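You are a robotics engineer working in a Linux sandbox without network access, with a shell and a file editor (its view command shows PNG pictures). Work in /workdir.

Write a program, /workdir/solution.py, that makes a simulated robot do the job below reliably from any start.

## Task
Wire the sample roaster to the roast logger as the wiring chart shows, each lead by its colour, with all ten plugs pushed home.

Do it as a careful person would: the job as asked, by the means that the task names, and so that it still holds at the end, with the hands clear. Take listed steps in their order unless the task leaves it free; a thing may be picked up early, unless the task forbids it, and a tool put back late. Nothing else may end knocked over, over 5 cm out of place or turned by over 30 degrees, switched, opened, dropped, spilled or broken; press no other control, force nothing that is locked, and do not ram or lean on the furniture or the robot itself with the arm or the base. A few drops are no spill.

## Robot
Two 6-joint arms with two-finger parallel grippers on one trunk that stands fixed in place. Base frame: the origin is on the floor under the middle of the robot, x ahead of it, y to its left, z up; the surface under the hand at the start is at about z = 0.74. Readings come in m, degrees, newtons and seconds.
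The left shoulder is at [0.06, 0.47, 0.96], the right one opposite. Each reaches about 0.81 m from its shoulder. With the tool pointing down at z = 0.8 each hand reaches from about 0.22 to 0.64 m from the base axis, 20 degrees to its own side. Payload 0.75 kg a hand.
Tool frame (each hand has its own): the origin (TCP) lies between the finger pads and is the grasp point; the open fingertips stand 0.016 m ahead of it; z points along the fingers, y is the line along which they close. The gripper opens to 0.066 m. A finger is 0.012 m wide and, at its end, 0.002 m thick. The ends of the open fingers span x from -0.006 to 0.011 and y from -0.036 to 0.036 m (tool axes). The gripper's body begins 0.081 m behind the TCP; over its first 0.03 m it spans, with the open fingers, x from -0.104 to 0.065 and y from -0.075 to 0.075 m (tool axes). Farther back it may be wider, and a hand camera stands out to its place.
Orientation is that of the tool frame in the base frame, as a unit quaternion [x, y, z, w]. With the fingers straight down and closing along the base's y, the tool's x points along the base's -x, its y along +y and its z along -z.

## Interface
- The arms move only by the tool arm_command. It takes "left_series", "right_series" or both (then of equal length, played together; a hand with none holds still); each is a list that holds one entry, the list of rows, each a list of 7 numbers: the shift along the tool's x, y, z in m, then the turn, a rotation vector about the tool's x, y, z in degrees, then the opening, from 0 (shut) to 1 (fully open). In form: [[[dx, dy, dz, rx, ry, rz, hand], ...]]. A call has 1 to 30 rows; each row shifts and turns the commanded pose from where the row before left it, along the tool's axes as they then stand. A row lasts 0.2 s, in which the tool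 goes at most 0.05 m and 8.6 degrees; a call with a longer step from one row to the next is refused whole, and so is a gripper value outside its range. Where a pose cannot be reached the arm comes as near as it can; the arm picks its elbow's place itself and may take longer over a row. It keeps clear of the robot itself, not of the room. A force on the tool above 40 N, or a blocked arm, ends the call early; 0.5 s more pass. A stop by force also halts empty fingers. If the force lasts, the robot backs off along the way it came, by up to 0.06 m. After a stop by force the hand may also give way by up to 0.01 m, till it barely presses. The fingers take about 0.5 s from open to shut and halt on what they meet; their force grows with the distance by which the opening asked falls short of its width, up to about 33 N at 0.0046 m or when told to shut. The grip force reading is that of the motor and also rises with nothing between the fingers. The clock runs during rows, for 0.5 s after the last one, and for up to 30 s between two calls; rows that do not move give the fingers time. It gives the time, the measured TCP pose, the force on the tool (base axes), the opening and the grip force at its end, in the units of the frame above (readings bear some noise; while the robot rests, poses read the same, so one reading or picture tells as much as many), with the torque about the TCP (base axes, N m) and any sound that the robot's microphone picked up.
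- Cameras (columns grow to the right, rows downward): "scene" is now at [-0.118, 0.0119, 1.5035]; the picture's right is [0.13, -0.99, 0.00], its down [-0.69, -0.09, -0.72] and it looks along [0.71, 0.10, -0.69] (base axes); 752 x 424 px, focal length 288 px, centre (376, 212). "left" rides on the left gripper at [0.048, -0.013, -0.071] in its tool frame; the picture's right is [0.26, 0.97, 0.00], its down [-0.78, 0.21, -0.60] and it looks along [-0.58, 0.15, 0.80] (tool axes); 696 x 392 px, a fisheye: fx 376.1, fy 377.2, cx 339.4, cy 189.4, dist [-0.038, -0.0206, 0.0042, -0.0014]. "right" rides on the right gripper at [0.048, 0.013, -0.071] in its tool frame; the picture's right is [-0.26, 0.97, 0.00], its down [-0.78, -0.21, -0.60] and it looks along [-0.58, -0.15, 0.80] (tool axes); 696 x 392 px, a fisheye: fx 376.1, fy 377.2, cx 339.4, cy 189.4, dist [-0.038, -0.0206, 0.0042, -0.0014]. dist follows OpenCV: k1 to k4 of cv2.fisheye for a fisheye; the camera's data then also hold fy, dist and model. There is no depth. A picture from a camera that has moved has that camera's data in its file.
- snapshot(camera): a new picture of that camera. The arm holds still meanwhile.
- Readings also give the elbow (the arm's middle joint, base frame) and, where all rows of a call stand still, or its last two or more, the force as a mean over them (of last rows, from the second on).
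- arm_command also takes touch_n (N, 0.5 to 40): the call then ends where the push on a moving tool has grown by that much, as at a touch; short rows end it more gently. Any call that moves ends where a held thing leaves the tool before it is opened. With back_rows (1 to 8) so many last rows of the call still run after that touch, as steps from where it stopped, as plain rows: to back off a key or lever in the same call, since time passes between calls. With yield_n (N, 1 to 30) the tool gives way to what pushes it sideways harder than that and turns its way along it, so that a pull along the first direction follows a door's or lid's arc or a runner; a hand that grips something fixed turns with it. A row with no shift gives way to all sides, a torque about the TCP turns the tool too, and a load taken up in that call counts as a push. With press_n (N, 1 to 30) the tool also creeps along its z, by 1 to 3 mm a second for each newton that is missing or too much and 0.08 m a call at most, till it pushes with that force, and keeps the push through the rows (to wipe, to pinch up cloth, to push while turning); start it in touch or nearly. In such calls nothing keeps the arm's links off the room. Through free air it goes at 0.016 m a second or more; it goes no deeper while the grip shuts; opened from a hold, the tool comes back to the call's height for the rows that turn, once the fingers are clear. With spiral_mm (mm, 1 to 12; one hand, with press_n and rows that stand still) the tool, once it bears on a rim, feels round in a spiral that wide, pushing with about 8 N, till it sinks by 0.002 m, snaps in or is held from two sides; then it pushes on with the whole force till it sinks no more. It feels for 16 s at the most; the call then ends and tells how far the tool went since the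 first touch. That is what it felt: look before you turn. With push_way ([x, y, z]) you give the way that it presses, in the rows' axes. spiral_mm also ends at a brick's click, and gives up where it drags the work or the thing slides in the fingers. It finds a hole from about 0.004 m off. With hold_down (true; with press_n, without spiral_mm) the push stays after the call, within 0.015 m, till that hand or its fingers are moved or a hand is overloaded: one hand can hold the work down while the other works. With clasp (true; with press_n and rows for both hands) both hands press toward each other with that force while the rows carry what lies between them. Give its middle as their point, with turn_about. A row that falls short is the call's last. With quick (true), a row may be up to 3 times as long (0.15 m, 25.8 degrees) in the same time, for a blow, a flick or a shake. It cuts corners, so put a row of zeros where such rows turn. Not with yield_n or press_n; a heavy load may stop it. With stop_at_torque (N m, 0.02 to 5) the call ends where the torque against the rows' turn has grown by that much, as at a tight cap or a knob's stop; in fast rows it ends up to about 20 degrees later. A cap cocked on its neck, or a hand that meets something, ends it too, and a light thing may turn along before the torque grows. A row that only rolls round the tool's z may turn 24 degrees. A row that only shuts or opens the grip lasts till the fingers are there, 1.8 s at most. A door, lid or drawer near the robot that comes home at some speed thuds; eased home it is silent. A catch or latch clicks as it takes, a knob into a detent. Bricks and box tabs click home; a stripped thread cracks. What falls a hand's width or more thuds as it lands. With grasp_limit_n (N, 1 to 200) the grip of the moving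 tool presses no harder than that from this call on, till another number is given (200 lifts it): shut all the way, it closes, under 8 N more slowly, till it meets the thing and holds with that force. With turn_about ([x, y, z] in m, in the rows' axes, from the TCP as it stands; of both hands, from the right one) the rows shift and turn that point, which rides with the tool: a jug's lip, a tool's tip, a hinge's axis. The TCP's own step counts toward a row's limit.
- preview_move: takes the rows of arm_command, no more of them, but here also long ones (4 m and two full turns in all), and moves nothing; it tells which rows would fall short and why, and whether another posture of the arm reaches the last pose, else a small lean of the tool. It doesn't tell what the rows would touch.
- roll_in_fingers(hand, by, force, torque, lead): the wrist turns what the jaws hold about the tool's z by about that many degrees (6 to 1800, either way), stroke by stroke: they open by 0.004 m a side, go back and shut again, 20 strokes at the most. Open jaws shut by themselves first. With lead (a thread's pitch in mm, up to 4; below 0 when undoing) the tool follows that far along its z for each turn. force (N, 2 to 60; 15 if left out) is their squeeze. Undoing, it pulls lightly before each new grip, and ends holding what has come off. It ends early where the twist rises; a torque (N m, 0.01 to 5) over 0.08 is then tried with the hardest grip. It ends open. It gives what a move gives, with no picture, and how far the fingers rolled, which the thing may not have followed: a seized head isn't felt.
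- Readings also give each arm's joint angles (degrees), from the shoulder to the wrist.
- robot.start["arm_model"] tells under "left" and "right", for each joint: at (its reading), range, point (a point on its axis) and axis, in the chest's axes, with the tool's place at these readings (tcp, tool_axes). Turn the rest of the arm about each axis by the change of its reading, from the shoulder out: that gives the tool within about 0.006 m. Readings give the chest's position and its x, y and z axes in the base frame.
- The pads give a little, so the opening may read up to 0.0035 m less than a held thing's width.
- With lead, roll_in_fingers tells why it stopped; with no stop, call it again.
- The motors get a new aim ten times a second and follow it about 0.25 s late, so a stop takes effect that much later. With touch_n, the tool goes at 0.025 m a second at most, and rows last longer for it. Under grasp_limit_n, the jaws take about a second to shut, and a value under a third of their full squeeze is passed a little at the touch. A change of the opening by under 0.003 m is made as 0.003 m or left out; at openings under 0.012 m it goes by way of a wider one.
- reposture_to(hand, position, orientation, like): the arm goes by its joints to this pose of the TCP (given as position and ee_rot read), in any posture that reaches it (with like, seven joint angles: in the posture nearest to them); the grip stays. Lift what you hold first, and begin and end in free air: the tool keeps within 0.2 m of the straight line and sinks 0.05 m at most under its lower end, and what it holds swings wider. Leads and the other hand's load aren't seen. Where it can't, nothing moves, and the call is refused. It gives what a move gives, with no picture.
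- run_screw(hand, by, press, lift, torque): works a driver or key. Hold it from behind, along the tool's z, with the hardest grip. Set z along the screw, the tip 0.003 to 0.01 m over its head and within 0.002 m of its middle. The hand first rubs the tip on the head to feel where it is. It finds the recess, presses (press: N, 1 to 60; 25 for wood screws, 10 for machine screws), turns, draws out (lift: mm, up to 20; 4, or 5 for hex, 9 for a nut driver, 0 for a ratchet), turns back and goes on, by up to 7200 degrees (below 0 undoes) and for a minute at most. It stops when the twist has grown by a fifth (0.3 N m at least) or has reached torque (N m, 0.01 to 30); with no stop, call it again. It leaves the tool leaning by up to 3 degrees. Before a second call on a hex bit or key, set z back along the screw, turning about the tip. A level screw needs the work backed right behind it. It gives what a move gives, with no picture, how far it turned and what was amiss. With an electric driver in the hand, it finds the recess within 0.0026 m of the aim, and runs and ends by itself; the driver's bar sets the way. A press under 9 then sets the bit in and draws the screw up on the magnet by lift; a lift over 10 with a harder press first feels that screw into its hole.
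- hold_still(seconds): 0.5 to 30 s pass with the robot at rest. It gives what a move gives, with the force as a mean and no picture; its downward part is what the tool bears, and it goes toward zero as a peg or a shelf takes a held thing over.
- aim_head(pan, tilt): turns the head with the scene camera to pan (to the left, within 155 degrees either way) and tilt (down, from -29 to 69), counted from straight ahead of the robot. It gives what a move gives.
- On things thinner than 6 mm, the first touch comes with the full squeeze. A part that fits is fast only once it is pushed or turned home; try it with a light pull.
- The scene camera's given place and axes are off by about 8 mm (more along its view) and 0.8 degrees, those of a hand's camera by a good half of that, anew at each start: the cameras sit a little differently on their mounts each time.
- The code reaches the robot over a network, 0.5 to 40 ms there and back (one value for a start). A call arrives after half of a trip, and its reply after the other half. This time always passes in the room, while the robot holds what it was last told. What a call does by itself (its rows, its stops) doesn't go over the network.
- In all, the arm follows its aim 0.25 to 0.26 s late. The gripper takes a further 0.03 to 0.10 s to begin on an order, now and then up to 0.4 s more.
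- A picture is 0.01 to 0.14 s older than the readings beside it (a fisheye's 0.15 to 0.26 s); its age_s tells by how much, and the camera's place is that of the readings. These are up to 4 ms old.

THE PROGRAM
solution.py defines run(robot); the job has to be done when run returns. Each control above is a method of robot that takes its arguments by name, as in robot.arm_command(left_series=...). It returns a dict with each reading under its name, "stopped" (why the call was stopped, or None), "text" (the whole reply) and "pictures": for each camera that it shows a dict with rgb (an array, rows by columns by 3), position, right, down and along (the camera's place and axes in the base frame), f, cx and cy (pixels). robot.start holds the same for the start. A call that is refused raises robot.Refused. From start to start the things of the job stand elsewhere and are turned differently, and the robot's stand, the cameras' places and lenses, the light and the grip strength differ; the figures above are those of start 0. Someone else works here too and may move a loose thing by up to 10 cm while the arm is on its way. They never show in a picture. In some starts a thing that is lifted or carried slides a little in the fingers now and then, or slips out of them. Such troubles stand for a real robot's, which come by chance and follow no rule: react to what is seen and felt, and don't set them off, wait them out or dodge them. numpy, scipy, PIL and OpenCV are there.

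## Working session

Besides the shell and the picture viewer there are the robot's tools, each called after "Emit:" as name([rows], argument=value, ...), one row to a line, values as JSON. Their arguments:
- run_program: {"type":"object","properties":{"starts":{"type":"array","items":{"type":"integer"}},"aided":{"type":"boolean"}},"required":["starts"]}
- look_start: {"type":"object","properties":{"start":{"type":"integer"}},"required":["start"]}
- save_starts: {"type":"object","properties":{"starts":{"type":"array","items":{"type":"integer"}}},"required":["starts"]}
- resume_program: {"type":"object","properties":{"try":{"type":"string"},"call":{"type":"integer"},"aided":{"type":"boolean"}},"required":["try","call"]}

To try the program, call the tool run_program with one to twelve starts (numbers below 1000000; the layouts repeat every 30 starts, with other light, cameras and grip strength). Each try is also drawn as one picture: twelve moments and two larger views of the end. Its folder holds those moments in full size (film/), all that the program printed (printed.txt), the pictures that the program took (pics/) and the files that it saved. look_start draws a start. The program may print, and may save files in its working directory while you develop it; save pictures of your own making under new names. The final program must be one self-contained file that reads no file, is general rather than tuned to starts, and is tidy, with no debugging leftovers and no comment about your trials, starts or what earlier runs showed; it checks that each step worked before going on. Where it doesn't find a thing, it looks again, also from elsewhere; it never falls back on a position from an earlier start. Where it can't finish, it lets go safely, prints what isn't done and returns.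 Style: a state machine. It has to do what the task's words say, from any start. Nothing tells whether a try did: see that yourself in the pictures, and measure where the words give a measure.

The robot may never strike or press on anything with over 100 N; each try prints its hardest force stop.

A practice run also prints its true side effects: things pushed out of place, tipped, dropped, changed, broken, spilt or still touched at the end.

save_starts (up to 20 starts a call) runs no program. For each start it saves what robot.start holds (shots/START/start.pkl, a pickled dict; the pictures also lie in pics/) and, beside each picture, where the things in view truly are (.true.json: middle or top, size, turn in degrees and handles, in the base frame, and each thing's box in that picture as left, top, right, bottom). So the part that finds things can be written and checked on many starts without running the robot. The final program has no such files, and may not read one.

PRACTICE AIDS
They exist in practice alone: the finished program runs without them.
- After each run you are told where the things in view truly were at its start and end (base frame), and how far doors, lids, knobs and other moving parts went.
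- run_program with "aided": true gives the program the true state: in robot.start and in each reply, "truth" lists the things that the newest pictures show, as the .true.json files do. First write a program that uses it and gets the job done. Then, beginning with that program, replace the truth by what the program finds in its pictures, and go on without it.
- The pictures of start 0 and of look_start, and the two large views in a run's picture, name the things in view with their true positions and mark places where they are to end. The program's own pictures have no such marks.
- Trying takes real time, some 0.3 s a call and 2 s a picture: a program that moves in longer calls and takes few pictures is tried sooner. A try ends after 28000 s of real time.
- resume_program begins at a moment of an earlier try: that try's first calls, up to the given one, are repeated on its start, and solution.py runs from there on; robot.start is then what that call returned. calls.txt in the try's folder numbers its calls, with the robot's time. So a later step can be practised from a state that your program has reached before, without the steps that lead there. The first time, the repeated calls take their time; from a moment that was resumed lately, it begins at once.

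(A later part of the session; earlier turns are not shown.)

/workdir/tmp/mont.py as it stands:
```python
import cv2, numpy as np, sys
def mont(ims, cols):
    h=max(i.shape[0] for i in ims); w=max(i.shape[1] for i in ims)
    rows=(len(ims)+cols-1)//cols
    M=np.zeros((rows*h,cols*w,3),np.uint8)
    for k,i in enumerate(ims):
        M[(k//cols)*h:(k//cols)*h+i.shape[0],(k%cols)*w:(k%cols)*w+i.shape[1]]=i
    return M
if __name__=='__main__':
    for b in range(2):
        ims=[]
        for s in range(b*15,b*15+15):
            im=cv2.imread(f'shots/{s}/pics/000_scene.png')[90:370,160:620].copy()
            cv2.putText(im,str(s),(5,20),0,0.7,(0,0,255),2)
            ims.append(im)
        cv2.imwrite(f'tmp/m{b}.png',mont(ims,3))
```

View /workdir/tmp/right0.png

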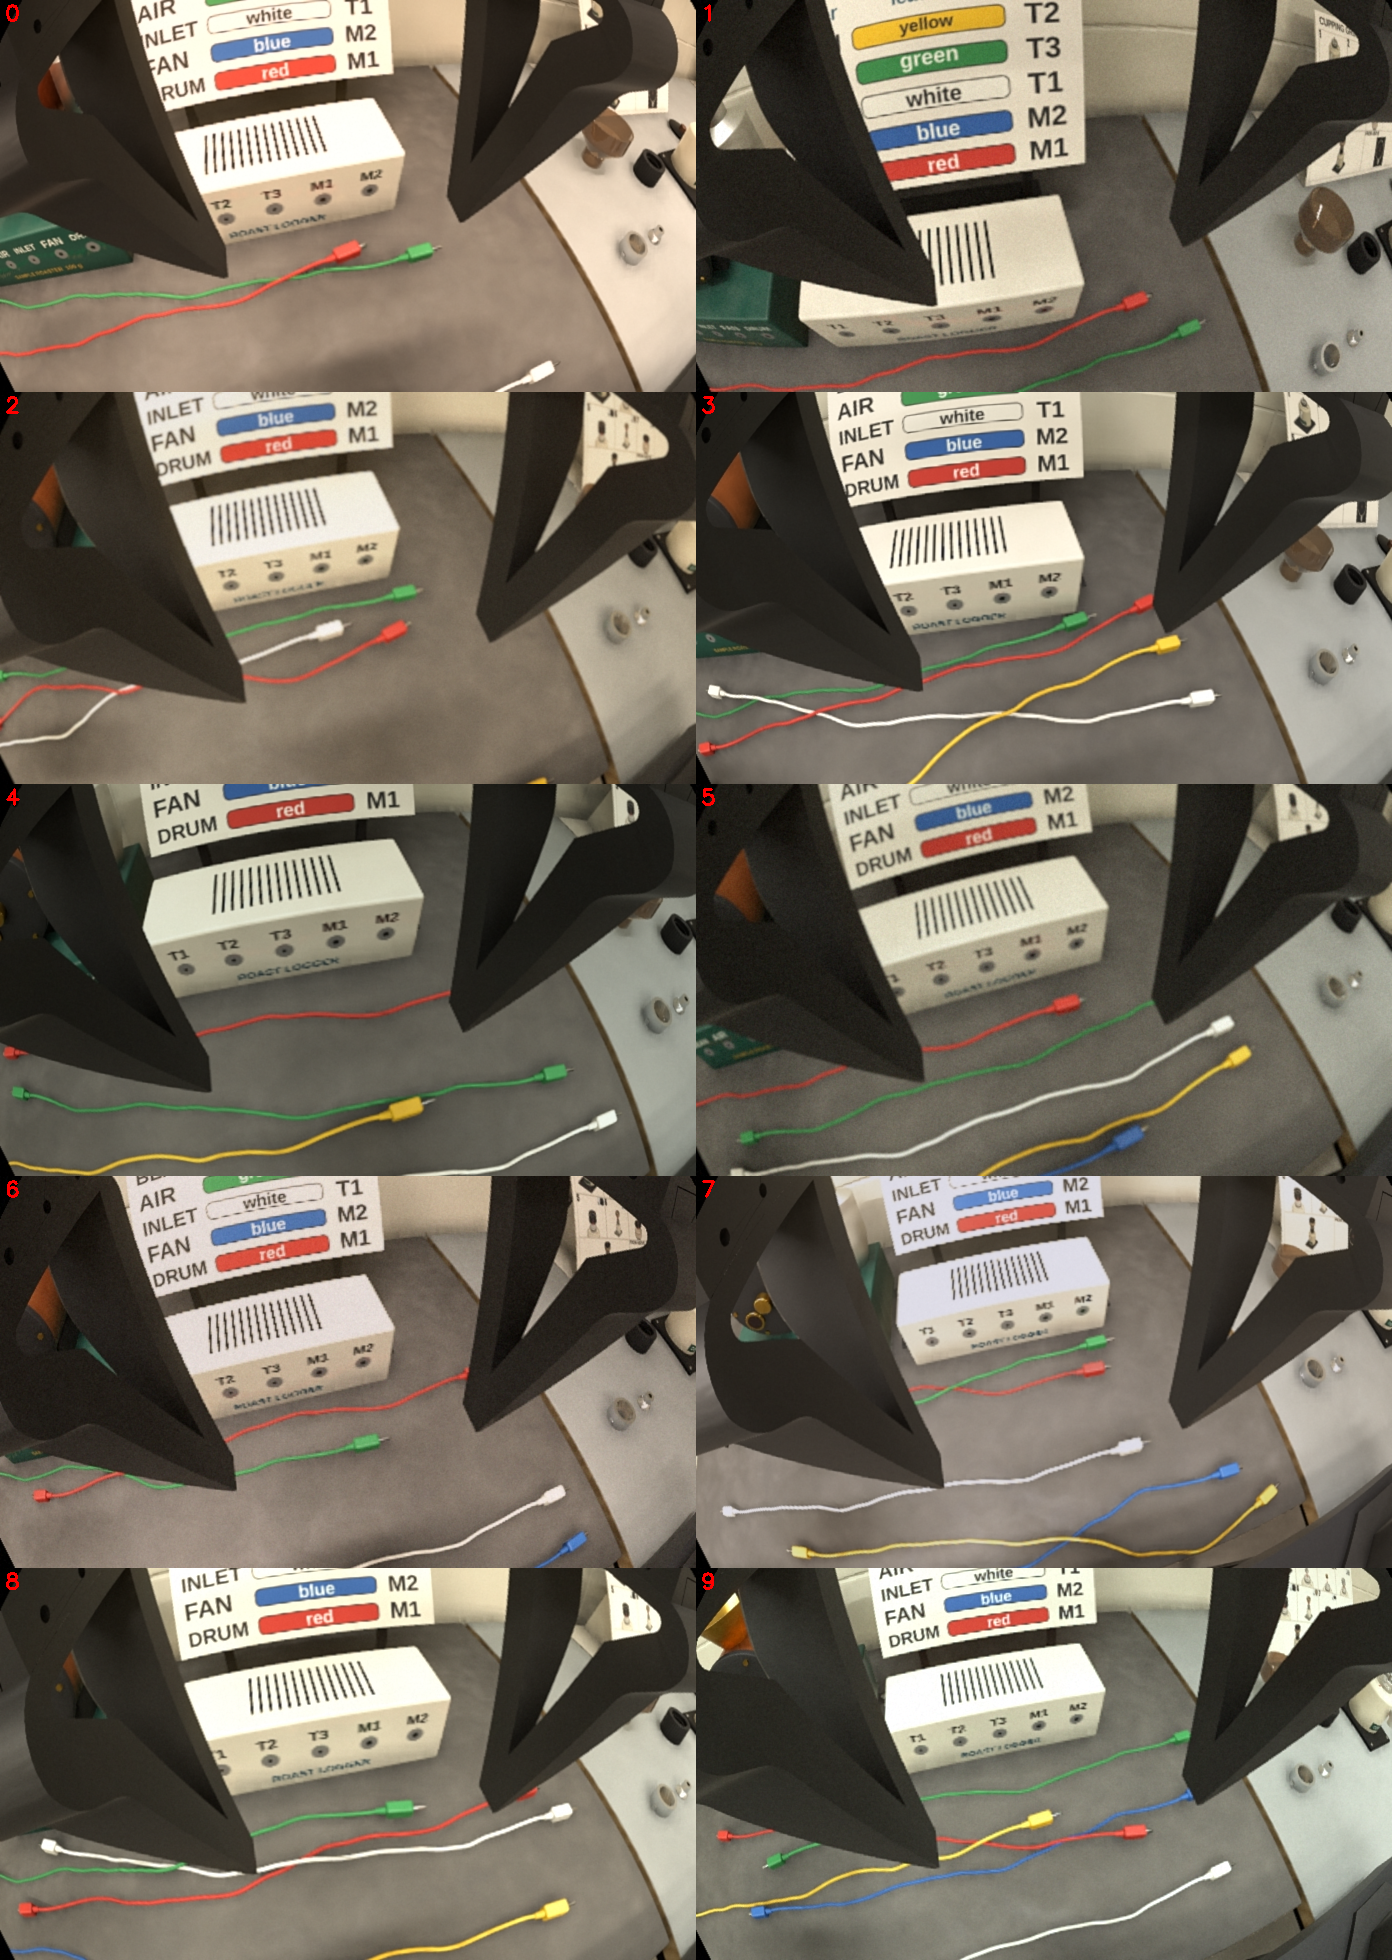

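View /workdir/tmp/m1.png

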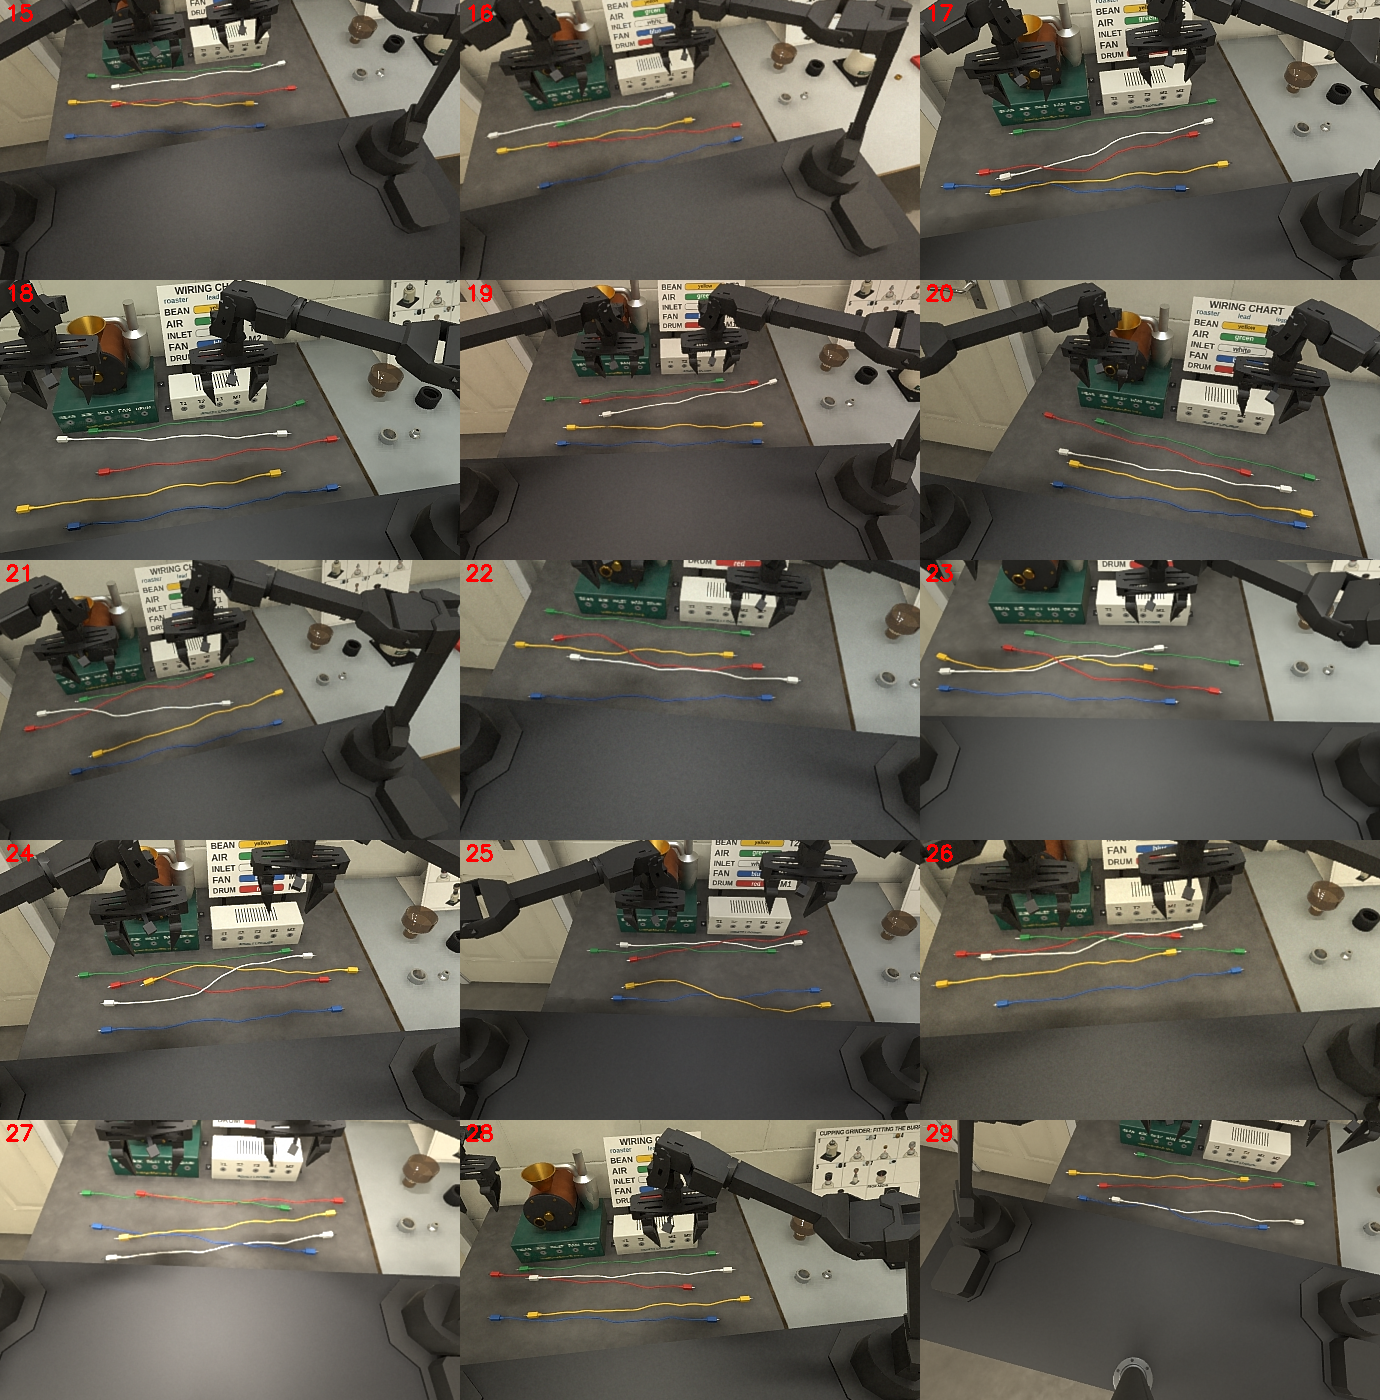

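```bash
cd /workdir && cat > solution.py <<'E'
import os, sys, time, pickle
import numpy as np
from scipy.spatial.transform import Rotation as Rot

def pose(r, side):
    return np.array(r[side+'_position']), Rot.from_quat(r[side+'_ee_rot']).as_matrix()

def tool_R(yaw, tilt):
    R0 = np.diag([-1., 1., -1.])
    return Rot.from_euler('z', yaw, degrees=True).as_matrix() @ Rot.from_euler('y', -tilt, degrees=True).as_matrix() @ R0

def rows_to(p, R, p1, R1, g, step=0.03, astep=6):
    rv = Rot.from_matrix(R.T @ R1).as_rotvec(degrees=True)
    n = int(max(1, np.ceil(np.linalg.norm(p1-p)/step), np.ceil(np.linalg.norm(rv)/astep)))
    rows = []
    Rc = R.copy()
    for i in range(n):
        rows.append([*(Rc.T @ (p1-p)/n), *(rv/n), g])
        Rc = Rc @ Rot.from_rotvec(rv/n, degrees=True).as_matrix()
    return [[float(v) for v in r] for r in rows]

def run(robot):
    print(os.getcwd(), os.listdir('.'), [m for m in dir(robot) if not m.startswith('_')])
    r = robot.start
    cmd = {s: pose(r, s) for s in ('left', 'right')}
    def go(s, p1, R1, g=1.0, **kw):
        p1 = np.array(p1, float)
        rows = rows_to(*cmd[s], p1, R1, g)
        t = time.time()
        r = robot.arm_command(**{s+'_series': [rows]}, **kw)
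        cmd[s] = (p1, R1)
        p, R = pose(r, s)
        print(s, 't', r['time'], 'n', len(rows), 'err', np.round((p-p1)*1000, 1), np.round(Rot.from_matrix(R @ R1.T).as_rotvec(degrees=True), 2), r['stopped'], r[s+'_wrist_force'], r[s+'_joint angles'], list(r['pictures']), round(time.time()-t, 2))
        return r
    r = go('left', [0.25, 0.5, 1.0], tool_R(0, 0))
    print(r['text'])
    r = go('right', [0.25, -0.4, 1.0], tool_R(0, 0))
    r = robot.snapshot(camera='scene')
    print(r['text'], list(r))
    for x, z, tl in [(0.40, 0.90, 20), (0.45, 0.85, 25), (0.48, 0.81, 25)]:
        go('right', [x, -0.02, z], tool_R(0, tl))
        robot.snapshot(camera='right')
    p = np.array([0.48, -0.02, 0.81])
    for ax in range(3):
        for d in [1]*6+[-1]*12+[1]*6:
            p = p.copy(); p[ax] += d*0.001
            go('right', p, tool_R(0, 25))
    go('right', [0.4, -0.02, 0.9], tool_R(0, 25))
    go('right', [0.25, -0.4, 1.0], tool_R(0, 0))
    for x, z, tl in [(0.40, 0.90, 20), (0.45, 0.85, 25), (0.48, 0.81, 25)]:
        go('left', [x, 0.22, z], tool_R(0, tl))
        robot.snapshot(camera='left')
    robot.snapshot(camera='scene')
E
```

```text
(no output)
```

Emit:
run_program(starts=[0], aided=true)

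```text
start 0: the program ran to its end; ended at 73 s after 90 calls; force stops 0; side effects: none; picture: runs/004_start0/film.png
truly, at the start (base frame, m): yellow lead middle [0.346, 0.24, 0.743]; yellow plug middle [0.366, 0.542, 0.747], turned -4.0 degrees; yellow plug middle [0.326, -0.063, 0.747], turned -4.0 degrees; green lead middle [0.491, 0.148, 0.743]; green plug middle [0.513, 0.45, 0.747], turned -4.0 degrees; green plug middle [0.471, -0.154, 0.747], turned 1.0 degrees; white lead middle [0.294, 0.078, 0.743]; white plug middle [0.288, 0.377, 0.747], turned -3.0 degrees; white plug middle [0.301, -0.221, 0.747], turned -1.0 degrees; blue lead middle [0.289, 0.075, 0.744]; blue plug middle [0.33, 0.371, 0.747], turned -8.0 degrees; blue plug middle [0.246, -0.221, 0.747], turned -7.0 degrees; red lead middle [0.451, 0.22, 0.743]; red plug middle [0.413, 0.519, 0.747], turned 7.0 degrees; red plug middle [0.492, -0.078, 0.747], turned 11.0 degrees
truly, at the end (base frame, m): yellow lead middle [0.346, 0.24, 0.743]; yellow plug middle [0.366, 0.542, 0.747], turned -4.0 degrees; yellow plug middle [0.326, -0.063, 0.747], turned -4.0 degrees; green lead middle [0.491, 0.148, 0.743]; green plug middle [0.513, 0.45, 0.747], turned -4.0 degrees; green plug middle [0.471, -0.154, 0.747], turned 1.0 degrees; white lead middle [0.294, 0.078, 0.743]; white plug middle [0.288, 0.377, 0.747], turned -3.0 degrees; white plug middle [0.301, -0.221, 0.747], turned -1.0 degrees; blue lead middle [0.289, 0.075, 0.744]; blue plug middle [0.33, 0.371, 0.747], turned -8.0 degrees; blue plug middle [0.246, -0.221, 0.747], turned -7.0 degrees; red lead middle [0.451, 0.22, 0.743]; red plug middle [0.413, 0.519, 0.747], turned 7.0 degrees; red plug middle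 [0.492, -0.078, 0.747], turned 11.0 degrees; new ring burr middle [0.376, -0.45, 0.751], turned -90.0 degrees
58.2, 63.6] [] 0.2
right t 53.7 n 1 err [-1.7 -2.  -3.8] [-0.42  0.51 -0.21] None [1.3, 1.0, -1.4] [53.3, 54.0, 0.0, 55.2, -23.3, 58.2, 63.6] [] 0.2
right t 54.4 n 1 err [-1.4 -1.4 -2.6] [-0.22  0.4  -0.05] None [-0.4, -1.6, 0.2] [53.3, 54.0, 0.0, 55.2, -23.3, 58.0, 63.6] [] 0.23
right t 55.1 n 1 err [-1.3 -1.4 -1.6] [-0.22  0.4  -0.05] None [-0.8, -0.4, 0.9] [53.3, 54.0, 0.0, 55.2, -23.3, 58.0, 63.6] [] 0.19
right t 55.8 n 1 err [-1.3 -1.3 -0.6] [-0.31  0.4  -0.19] None [-6.2, -8.5, 2.1] [53.3, 54.0, 0.0, 55.2, -23.3, 58.0, 63.6] [] 0.2
right t 56.5 n 1 err [-0.7  0.1  0.6] [ 0.16  0.18 -0.2 ] None [4.6, 5.7, 1.5] [53.3, 54.0, 0.0, 55.2, -23.3, 57.5, 63.8] [] 0.28
right t 57.2 n 1 err [-0.7  0.1  1.5] [ 0.27  0.18 -0.17] None [2.1, 4.0, 1.1] [53.3, 54.0, 0.0, 55.2, -23.3, 57.5, 63.9] [] 0.2
right t 57.9 n 1 err [-0.7  0.1  2.4] [ 0.27  0.18 -0.17] None [-2.6, -3.8, 3.0] [53.3, 54.0, 0.0, 55.2, -23.3, 57.5, 63.9] [] 0.19
right t 58.6 n 1 err [-0.6  0.4  3.4] [ 0.27  0.18 -0.17] None [-2.0, -3.3, 2.6] [53.3, 54.1, 0.0, 55.2, -23.3, 57.4, 63.9] [] 0.19
right t 59.4 n 1 err [-0.6  0.4  2.3] [ 0.41  0.18 -0.26] None [0.0, -0.3, 1.8] [53.3, 54.1, 0.0, 55.2, -23.4, 57.4, 63.9] [] 0.19
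right t 60.1 n 1 err [-0.7  0.2  1.1] [ 0.27  0.18 -0.17] None [-1.9, -0.6, 0.8] [53.3, 54.1, 0.0, 55.3, -23.4, 57.4, 63.9] [] 0.19
right t 60.8 n 1 err [-1.   0.3  0.1] [ 0.27  0.18 -0.17] None [-0.4, -0.5, 1.6] [53.3, 54.1, 0.0, 55.3, -23.4, 57.4, 63.9] [] 0.19
right t 61.5 n 1 err [-1.1  0.1 -0.9] [ 0.27  0.18 -0.17] None [0.6, 0.2, -0.6] [53.3, 54.1, 0.0, 55.3, -23.4, 57.4, 63.9] [] 0.2
right t 62.2 n 1 err [-1.2 -0.7 -2.2] [ 0.14  0.29 -0.09] None [-2.2, -2.9, -0.4] [53.3, 54.1, 0.0, 55.3, -23.4, 57.6, 63.8] [] 0.28
right t 62.9 n 1 err [-1.2 -0.7 -3.2] [ 0.14  0.29 -0.09] None [2.8, 2.8, -1.8] [53.3, 54.1, 0.0, 55.3, -23.4, 57.6, 63.8] [] 0.2
right t 64.4 n 5 err [-0.4 -1.1 -9.8] [-0.5   0.63  0.12] None [7.3, 13.6, -2.3] [60.3, 38.0, 0.0, 68.9, -24.0, 62.9, 69.2] [] 0.41
right t 68.0 n 15 err [2.2 1.  0.9] [ 0.69 -0.11  0.  ] None [6.9, 2.3, 0.9] [19.6, -28.6, 0.0, 128.5, 0.7, 79.9, 19.5] [] 0.88
left t 70.9 n 12 err [-1.2  3.4  1.3] [0.11 0.55 0.02] None [-5.1, 5.5, 0.8] [42.2, 10.0, 0.0, 111.2, -18.3, 45.6, 53.5] [] 0.86
left t 72.0 n 3 err [0.5 1.4 2.7] [-0.05  0.63  0.22] None [-6.0, 3.7, 2.2] [38.9, 20.3, 0.0, 108.0, -26.7, 35.2, 58.9] [] 0.32
left t 72.9 n 2 err [-1.2 -0.2  2.8] [0.31 0.18 0.19] None [-6.0, 4.7, 3.9] [36.9, 28.6, 0.0, 103.5, -29.7, 31.3, 60.3] [] 0.27
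```

```bash
cd /workdir && ls -R runs/004_start0 | head -60; cut -c1-200 runs/004_start0/printed.txt | head -125; head -5 runs/004_start0/calls.txt
```

```text
runs/004_start0:
calls.txt
film
film.png
pics
printed.txt
solution.py

runs/004_start0/film:
00_0s.png
01_6s.png
02_11s.png
03_16s.png
04_22s.png
05_33s.png
06_39s.png
07_50s.png
08_56s.png
09_62s.png
10_73s.png
11_73s.png

runs/004_start0/pics:
000_left.json
000_left.png
000_right.json
000_right.png
000_scene.json
000_scene.png
004_scene.json
004_scene.png
006_right.json
006_right.png
008_right.json
008_right.png
011_right.json
011_right.png
097_left.json
097_left.png
099_left.json
099_left.png
101_left.json
101_left.png
102_scene.json
102_scene.png
/workdir/runs/004_start0 ['.link', 'solution.py', 'printed.txt', 'pics'] ['Refused', 'start']
left t 2.6 n 10 err [ 1.1 -1.5 -0.9] [-0.57  0.34 -0.11] None [5.5, 1.6, 2.2] [-9.0, -30.5, 0.0, 130.1, 0.5, 80.9, -9.3] [] 0.66
time: 2.6
left_position: [0.2511, 0.4985, 0.9991]
left_ee_rot: [0.001, 1.0, -0.005, -0.003]
left_wrist_force: [5.5, 1.6, 2.2]
left_wrist_torque: [0.03, 0.26, -0.02]
left_grip_width: 0.066
left_grip_force: 0.0
left_joint angles: [-9.0, -30.5, 0.0, 130.1, 0.5, 80.9, -9.3]
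left_elbow: [-0.0398, 0.4539, 1.249]
right_position: [0.3514, -0.0287, 1.0106]
right_ee_rot: [-0.003, 1.0, -0.007, -0.006]
right_wrist_force: [5.4, 7.8, 3.6]
right_wrist_torque: [-0.11, 0.17, 0.01]
right_grip_width: 0.066
right_grip_force: 0.0
right_joint angles: [56.5, 40.0, 0.0, 38.7, 0.1, 102.4, 56.2]
right_elbow: [0.1911, -0.2709, 1.152]
left joints allow a turn about the tool's z of: [160.0, -180.0]
chest position: [0.0, 0.0003, 0.96]
chest axes: [[1.0, 0.0, 0.0], [0.0, 1.0, 0.0], [0.0, 0.0, 1.0]]
head pan, tilt: [7.6, 43.9]
right t 5.7 n 13 err [ 1.1 -0.9  0.8] [ 0.69 -0.34 -0.11] None [4.9, 2.7, 0.6] [19.3, -29.2, 0.0, 128.9, 0.6, 79.8, 19.2] [] 0.78
taken ['stopped', 'text', 'taken', 'truth', 'pictures']
right t 9.2 n 15 err [-1.8 -2.6  4.9] [ 0.49  0.3  -0.15] None [-6.2, -10.8, -0.7] [58.7, 37.5, 0.0, 65.9, -18.0, 66.8, 64.6] [] 1.0
right t 10.3 n 3 err [-3.8 -1.8  3.1] [0.  0.4 0. ] None [-7.2, -10.1, 1.7] [55.9, 45.5, 0.0, 62.6, -23.5, 59.8, 65.6] [] 0.35
right t 11.3 n 2 err [-0.3 -1.5  4.4] [-0.04  0.04 -0.36] None [-7.9, -12.4, 3.5] [53.2, 53.3, 0.0, 55.2, -23.4, 58.3, 63.6] [] 0.27
right t 12.0 n 1 err [-0.3 -0.1  4.1] [ 0.16 -0.07 -0.2 ] None [-10.5, -12.8, 3.4] [53.2, 53.6, 0.0, 54.7, -23.3, 58.3, 63.5] [] 0.2
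right t 12.7 n 1 err [-0.8  1.   3.6] [ 0.27 -0.07 -0.17] None [-10.8, -13.1, 1.9] [53.2, 53.9, 0.0, 54.3, -23.3, 58.3, 63.4] [] 0.2
right t 13.4 n 1 err [-0.2  1.1  2.6] [ 0.25 -0.07 -0.06] None [-8.8, -13.0, 2.7] [53.1, 54.2, 0.0, 53.9, -23.2, 58.3, 63.1] [] 0.2
right t 14.1 n 1 err [-0.9  0.7  2.6] [ 0.14 -0.07 -0.09] None [-8.1, -11.3, 1.2] [53.0, 54.2, 0.0, 53.9, -23.2, 58.4, 63.0] [] 0.18
right t 14.9 n 1 err [-1.8  0.7  2.6] [ 0.25 -0.07 -0.06] None [-7.5, -11.4, 1.7] [53.0, 54.2, 0.0, 53.9, -23.2, 58.4, 63.0] [] 0.2
right t 15.6 n 1 err [-1.1  0.3  3.2] [ 0.25 -0.07 -0.06] None [-9.7, -13.5, 2.2] [52.9, 54.3, 0.0, 53.6, -23.1, 58.4, 62.8] [] 0.22
right t 16.3 n 1 err [0.  0.3 3.2] [ 0.25 -0.07 -0.06] None [-10.3, -12.9, 2.0] [52.9, 54.3, 0.0, 53.6, -23.1, 58.4, 62.8] [] 0.23
right t 17.0 n 1 err [1.  0.3 3.2] [ 0.25 -0.07 -0.06] None [-2.3, -3.3, 2.0] [52.9, 54.4, 0.0, 53.5, -23.1, 58.5, 62.8] [] 0.34
right t 17.7 n 1 err [2.  0.3 3.1] [ 0.27 -0.07 -0.17] None [3.4, 5.0, 1.8] [52.9, 54.4, 0.0, 53.5, -23.1, 58.5, 62.9] [] 0.2
right t 18.4 n 1 err [ 1.4 -0.8  0.3] [ 0.07  0.18 -0.34] None [4.7, 6.3, 1.8] [52.9, 54.4, 0.0, 53.9, -23.1, 58.4, 63.1] [] 0.19
right t 19.1 n 1 err [ 1.9 -0.9 -0.2] [ 0.05  0.29 -0.22] None [5.2, 6.1, 0.6] [52.9, 54.4, 0.0, 54.0, -23.1, 58.4, 63.1] [] 0.2
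right t 19.9 n 1 err [ 0.3 -0.9 -3.1] [-0.04  0.51 -0.36] None [7.2, 7.7, -0.8] [53.1, 54.4, 0.0, 54.5, -23.1, 58.1, 63.5] [] 0.21
right t 20.6 n 1 err [ 0.5 -1.1 -3.8] [-0.15  0.51 -0.39] None [6.7, 9.0, -1.6] [53.2, 54.4, 0.0, 54.7, -23.2, 58.1, 63.6] [] 0.2
right t 21.3 n 1 err [-0.4 -1.4 -6.5] [-0.42  0.76 -0.21] None [7.8, 9.8, -1.4] [53.3, 54.4, 0.0, 55.2, -23.2, 57.9, 63.8] [] 0.19
right t 22.0 n 1 err [-0.7 -1.9 -8. ] [-0.51  0.76 -0.35] None [8.5, 11.9, -3.7] [53.4, 54.4, 0.0, 55.5, -23.3, 57.8, 63.9] [] 0.19
right t 22.7 n 1 err [ 0.  -2.1 -8.3] [-0.53  0.76 -0.24] None [9.6, 13.0, -2.4] [53.4, 54.4, 0.0, 55.6, -23.3, 57.8, 63.9] [] 0.4
right t 23.4 n 1 err [-0.3 -1.7 -9.5] [-0.51  0.76 -0.35] None [8.7, 12.6, -2.2] [53.5, 54.4, 0.0, 55.8, -23.4, 57.6, 64.2] [] 0.2
right t 24.1 n 1 err [ -1.2  -2.9 -12.8] [-0.76  0.87 -0.29] None [11.6, 14.1, -4.6] [53.6, 54.4, 0.0, 56.5, -23.5, 57.3, 64.5] [] 0.2
right t 24.8 n 1 err [ -2.3  -3.  -12.8] [-0.76  0.87 -0.29] None [3.8, 6.8, -3.8] [53.6, 54.3, 0.0, 56.5, -23.5, 57.3, 64.5] [] 0.2
right t 25.6 n 1 err [ -3.2  -2.9 -12.5] [-0.81  0.87 -0.06] None [-0.9, -1.2, -4.2] [53.6, 54.3, 0.0, 56.5, -23.5, 57.3, 64.2] [] 0.19
right t 26.3 n 1 err [ -3.7  -3.2 -12.3] [-0.81  0.87 -0.06] None [-1.7, -2.0, -4.2] [53.6, 54.3, 0.0, 56.5, -23.5, 57.3, 64.2] [] 0.18
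right t 27.0 n 1 err [-2.  -2.  -8.4] [-0.58  0.63 -0.01] None [-3.2, -4.5, -2.0] [53.5, 54.3, 0.0, 55.9, -23.5, 57.5, 63.9] [] 0.18
right t 27.7 n 1 err [-2.6 -1.  -6.4] [-0.45  0.51 -0.1 ] None [-4.7, -5.7, -1.2] [53.5, 54.3, 0.0, 55.6, -23.5, 57.7, 63.9] [] 0.17
right t 28.4 n 1 err [-2.7 -0.8 -5.3] [-0.34  0.4  -0.07] None [-6.4, -7.5, -1.3] [53.4, 54.3, 0.0, 55.3, -23.4, 57.8, 63.7] [] 0.27
right t 29.1 n 1 err [-1.2  0.2 -1.1] [-0.11  0.18 -0.02] None [-5.9, -7.6, 0.0] [53.4, 54.2, 0.0, 54.6, -23.4, 58.1, 63.6] [] 0.18
right t 29.8 n 1 err [-0.8 -0.6  0.1] [ 0.02  0.18 -0.11] None [-8.6, -11.0, 0.9] [53.4, 54.2, 0.0, 54.4, -23.3, 58.2, 63.6] [] 0.17
right t 30.5 n 1 err [-0.3 -1.   1.8] [ 0.05  0.18 -0.22] None [-8.4, -12.9, 2.2] [53.4, 54.2, 0.0, 54.1, -23.3, 58.4, 63.6] [] 0.18
right t 31.2 n 1 err [ 0.7 -0.8  3.1] [ 0.3  -0.07 -0.29] None [-10.4, -13.9, 1.0] [53.4, 54.3, 0.0, 53.6, -23.3, 58.6, 63.6] [] 0.17
right t 32.0 n 1 err [ 0.8 -1.5  3.4] [ 0.3  -0.07 -0.29] None [-9.6, -13.2, 2.4] [53.4, 54.4, 0.0, 53.5, -23.2, 58.7, 63.5] [] 0.17
right t 32.7 n 1 err [ 0.7 -1.5  3.8] [ 0.41  0.04 -0.26] None [-6.1, -8.0, 2.1] [53.5, 54.5, 0.0, 53.1, -23.2, 58.9, 63.5] [] 0.18
right t 33.4 n 1 err [ 0.5 -0.3  3.7] [ 0.3   0.04 -0.29] None [-4.4, -6.3, 1.7] [53.5, 54.5, 0.0, 53.1, -23.2, 58.9, 63.5] [] 0.18
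right t 34.1 n 1 err [-0.3 -0.2  2. ] [ 0.16  0.04 -0.2 ] None [4.4, 5.9, 1.7] [53.5, 54.6, 0.0, 53.4, -23.2, 58.8, 63.5] [] 0.27
right t 34.8 n 1 err [-0.6  0.7  0.3] [ 0.05  0.18 -0.22] None [4.3, 7.6, 1.2] [53.5, 54.6, 0.0, 53.6, -23.2, 58.6, 63.5] [] 0.17
right t 35.5 n 1 err [-1.5  0.5 -1.5] [-0.09  0.29 -0.14] None [5.3, 7.2, -0.1] [53.5, 54.6, 0.0, 53.9, -23.2, 58.5, 63.5] [] 0.17
right t 36.2 n 1 err [-2.2  1.  -3.4] [-0.11  0.4  -0.02] None [6.1, 8.7, -1.2] [53.5, 54.6, 0.0, 54.3, -23.2, 58.3, 63.6] [] 0.17
right t 37.0 n 1 err [-2.9  0.8 -5.5] [-0.2   0.63 -0.16] None [7.2, 11.2, -2.0] [53.5, 54.6, 0.0, 54.7, -23.2, 58.1, 63.7] [] 0.17
right t 37.7 n 1 err [-3.5  0.9 -7.5] [-0.34  0.76 -0.07] None [8.5, 12.7, -2.8] [53.5, 54.6, 0.0, 55.0, -23.2, 57.9, 63.7] [] 0.17
right t 38.4 n 1 err [-3.9  0.  -9.9] [-0.58  0.87 -0.01] None [9.9, 14.2, -3.8] [53.4, 54.6, 0.0, 55.5, -23.2, 57.7, 63.7] [] 0.17
right t 39.2 n 1 err [ -4.5  -2.2 -14. ] [-0.94  1.1   0.03] None [10.3, 15.1, -5.4] [53.2, 54.5, 0.0, 56.5, -23.3, 57.2, 63.8] [] 0.19
right t 39.9 n 1 err [ -4.6  -1.4 -14. ] [-0.94  1.1   0.03] None [11.5, 17.2, -6.0] [53.2, 54.4, 0.0, 56.6, -23.3, 57.1, 63.8] [] 0.26
right t 40.8 n 1 err [ -4.   -0.7 -13.7] [-0.81  0.99 -0.06] None [11.0, 13.5, -4.1] [53.2, 54.4, 0.0, 56.6, -23.4, 57.1, 63.8] [] 0.2
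right t 41.5 n 1 err [ -3.9  -1.3 -15.2] [-0.92  1.1  -0.09] None [12.0, 15.8, -5.4] [53.0, 54.3, 0.0, 57.1, -23.4, 56.8, 63.8] [] 0.18
right t 42.2 n 1 err [ -3.7  -2.8 -15.2] [-0.92  1.1  -0.09] None [10.4, 13.4, -5.2] [53.0, 54.2, 0.0, 57.2, -23.4, 56.7, 63.8] [] 0.17
right t 43.0 n 1 err [ -3.6  -3.8 -14.8] [-0.92  1.1  -0.09] None [-0.8, -1.6, -5.3] [53.0, 54.2, 0.0, 57.2, -23.4, 56.7, 63.8] [] 0.17
right t 43.7 n 1 err [ -2.2  -3.4 -11.5] [-0.67  0.87 -0.15] None [-2.5, -2.9, -3.6] [53.0, 54.2, 0.0, 56.7, -23.4, 57.0, 63.8] [] 0.18
right t 44.4 n 1 err [ -1.9  -3.9 -10.1] [-0.53  0.76 -0.24] None [-2.8, -4.7, -3.4] [53.0, 54.1, 0.0, 56.4, -23.4, 57.1, 63.8] [] 0.17
right t 45.1 n 1 err [-1.1 -3.6 -7.9] [-0.4   0.63 -0.32] None [-1.7, -2.5, -2.1] [53.0, 54.1, 0.0, 56.1, -23.4, 57.3, 63.8] [] 0.31
right t 45.8 n 1 err [-0.6 -2.8 -4. ] [-0.29  0.4  -0.3 ] None [-4.9, -7.4, -0.8] [53.1, 54.1, 0.0, 55.4, -23.4, 57.8, 63.8] [] 0.19
right t 46.5 n 1 err [-0.8 -2.8 -4.8] [-0.4   0.4  -0.32] None [-4.2, -6.7, -1.2] [53.2, 54.1, 0.0, 55.3, -23.4, 57.9, 63.7] [] 0.2
right t 47.2 n 1 err [-0.9 -3.  -5.7] [-0.4   0.51 -0.32] None [-3.5, -4.9, -1.8] [53.2, 54.1, 0.0, 55.3, -23.4, 58.0, 63.7] [] 0.19
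right t 48.0 n 1 err [-0.9 -2.9 -6.5] [-0.4   0.51 -0.32] None [-2.2, -4.4, -1.7] [53.2, 54.1, 0.0, 55.3, -23.4, 58.0, 63.7] [] 0.19
right t 48.7 n 1 err [-1.4 -2.2 -7.3] [-0.42  0.51 -0.21] None [5.1, 4.9, -1.7] [53.2, 54.1, 0.0, 55.3, -23.4, 58.0, 63.7] [] 0.19
right t 49.4 n 1 err [-1.4 -2.2 -8.2] [-0.42  0.51 -0.21] None [3.1, 2.6, -2.9] [53.3, 54.1, 0.0, 55.3, -23.4, 58.0, 63.7] [] 0.2
right t 50.1 n 1 err [-1.6 -2.5 -9.2] [-0.4   0.51 -0.32] None [2.7, 3.4, -2.8] [53.3, 54.1, 0.0, 55.3, -23.4, 58.1, 63.7] [] 0.2
right t 50.8 n 1 err [-1.8 -2.6 -8.1] [-0.53  0.63 -0.24] None [-0.8, -0.1, -2.5] [53.3, 54.0, 0.0, 55.3, -23.3, 58.2, 63.6] [] 0.3
right t 51.5 n 1 err [-1.8 -2.5 -6.9] [-0.42  0.63 -0.21] None [-3.3, -6.6, -1.9] [53.3, 54.0, 0.0, 55.3, -23.3, 58.2, 63.6] [] 0.19
right t 52.2 n 1 err [-1.7 -2.4 -5.8] [-0.42  0.51 -0.21] None [1.2, 2.1, -0.5] [53.3, 54.0, 0.0, 55.2, -23.3, 58.2, 63.6] [] 0.2
right t 52.9 n 1 err [-1.8 -2.1 -4.9] [-0.42  0.51 -0.21] None [-4.8, -6.8, 0.2] [53.3, 54.0, 0.0, 55.3, -23.3, 58.2, 63.6] [] 0.2
right t 53.7 n 1 err [-1.7 -2.  -3.8] [-0.42  0.51 -0.21] None [1.3, 1.0, -1.4] [53.3, 54.0, 0.0, 55.2, -23.3, 58.2, 63.6] [] 0.2
right t 54.4 n 1 err [-1.4 -1.4 -2.6] [-0.22  0.4  -0.05] None [-0.4, -1.6, 0.2] [53.3, 54.0, 0.0, 55.2, -23.3, 58.0, 63.6] [] 0.23
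right t 55.1 n 1 err [-1.3 -1.4 -1.6] [-0.22  0.4  -0.05] None [-0.8, -0.4, 0.9] [53.3, 54.0, 0.0, 55.2, -23.3, 58.0, 63.6] [] 0.19
right t 55.8 n 1 err [-1.3 -1.3 -0.6] [-0.31  0.4  -0.19] None [-6.2, -8.5, 2.1] [53.3, 54.0, 0.0, 55.2, -23.3, 58.0, 63.6] [] 0.2
right t 56.5 n 1 err [-0.7  0.1  0.6] [ 0.16  0.18 -0.2 ] None [4.6, 5.7, 1.5] [53.3, 54.0, 0.0, 55.2, -23.3, 57.5, 63.8] [] 0.28
right t 57.2 n 1 err [-0.7  0.1  1.5] [ 0.27  0.18 -0.17] None [2.1, 4.0, 1.1] [53.3, 54.0, 0.0, 55.2, -23.3, 57.5, 63.9] [] 0.2
right t 57.9 n 1 err [-0.7  0.1  2.4] [ 0.27  0.18 -0.17] None [-2.6, -3.8, 3.0] [53.3, 54.0, 0.0, 55.2, -23.3, 57.5, 63.9] [] 0.19
right t 58.6 n 1 err [-0.6  0.4  3.4] [ 0.27  0.18 -0.17] None [-2.0, -3.3, 2.6] [53.3, 54.1, 0.0, 55.2, -23.3, 57.4, 63.9] [] 0.19
right t 59.4 n 1 err [-0.6  0.4  2.3] [ 0.41  0.18 -0.26] None [0.0, -0.3, 1.8] [53.3, 54.1, 0.0, 55.2, -23.4, 57.4, 63.9] [] 0.19
right t 60.1 n 1 err [-0.7  0.2  1.1] [ 0.27  0.18 -0.17] None [-1.9, -0.6, 0.8] [53.3, 54.1, 0.0, 55.3, -23.4, 57.4, 63.9] [] 0.19
right t 60.8 n 1 err [-1.   0.3  0.1] [ 0.27  0.18 -0.17] None [-0.4, -0.5, 1.6] [53.3, 54.1, 0.0, 55.3, -23.4, 57.4, 63.9] [] 0.19
right t 61.5 n 1 err [-1.1  0.1 -0.9] [ 0.27  0.18 -0.17] None [0.6, 0.2, -0.6] [53.3, 54.1, 0.0, 55.3, -23.4, 57.4, 63.9] [] 0.2
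right t 62.2 n 1 err [-1.2 -0.7 -2.2] [ 0.14  0.29 -0.09] None [-2.2, -2.9, -0.4] [53.3, 54.1, 0.0, 55.3, -23.4, 57.6, 63.8] [] 0.28
right t 62.9 n 1 err [-1.2 -0.7 -3.2] [ 0.14  0.29 -0.09] None [2.8, 2.8, -1.8] [53.3, 54.1, 0.0, 55.3, -23.4, 57.6, 63.8] [] 0.2
right t 64.4 n 5 err [-0.4 -1.1 -9.8] [-0.5   0.63  0.12] None [7.3, 13.6, -2.3] [60.3, 38.0, 0.0, 68.9, -24.0, 62.9, 69.2] [] 0.41
right t 68.0 n 15 err [2.2 1.  0.9] [ 0.69 -0.11  0.  ] None [6.9, 2.3, 0.9] [19.6, -28.6, 0.0, 128.5, 0.7, 79.9, 19.5] [] 0.88
left t 70.9 n 12 err [-1.2  3.4  1.3] [0.11 0.55 0.02] None [-5.1, 5.5, 0.8] [42.2, 10.0, 0.0, 111.2, -18.3, 45.6, 53.5] [] 0.86
left t 72.0 n 3 err [0.5 1.4 2.7] [-0.05  0.63  0.22] None [-6.0, 3.7, 2.2] [38.9, 20.3, 0.0, 108.0, -26.7, 35.2, 58.9] [] 0.32
left t 72.9 n 2 err [-1.2 -0.2  2.8] [0.31 0.18 0.19] None [-6.0, 4.7, 3.9] [36.9, 28.6, 0.0, 103.5, -29.7, 31.3, 60.3] [] 0.27
1 2.6 s arm_command
2 5.7 s arm_command
3 5.7 s snapshot
4 9.2 s arm_command
5 9.2 s snapshot
```

```bash
cd /workdir && python3 - <<'E'
import sys; sys.path.insert(0,'tmp')
from mont import *
d='runs/004_start0/pics/'
ims=[cv2.imread(d+n+'.png')[::-1,::-1] for n in ['097_left','006_right','099_left','008_right','101_left','011_right']]
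cv2.imwrite('tmp/a.png',mont(ims,2))
im=cv2.imread(d+'004_scene.png')[100:350,190:540]
cv2.imwrite('tmp/b.png',cv2.resize(im,None,fx=3,fy=3,interpolation=cv2.INTER_CUBIC))
E
```

```text
(no output)
```

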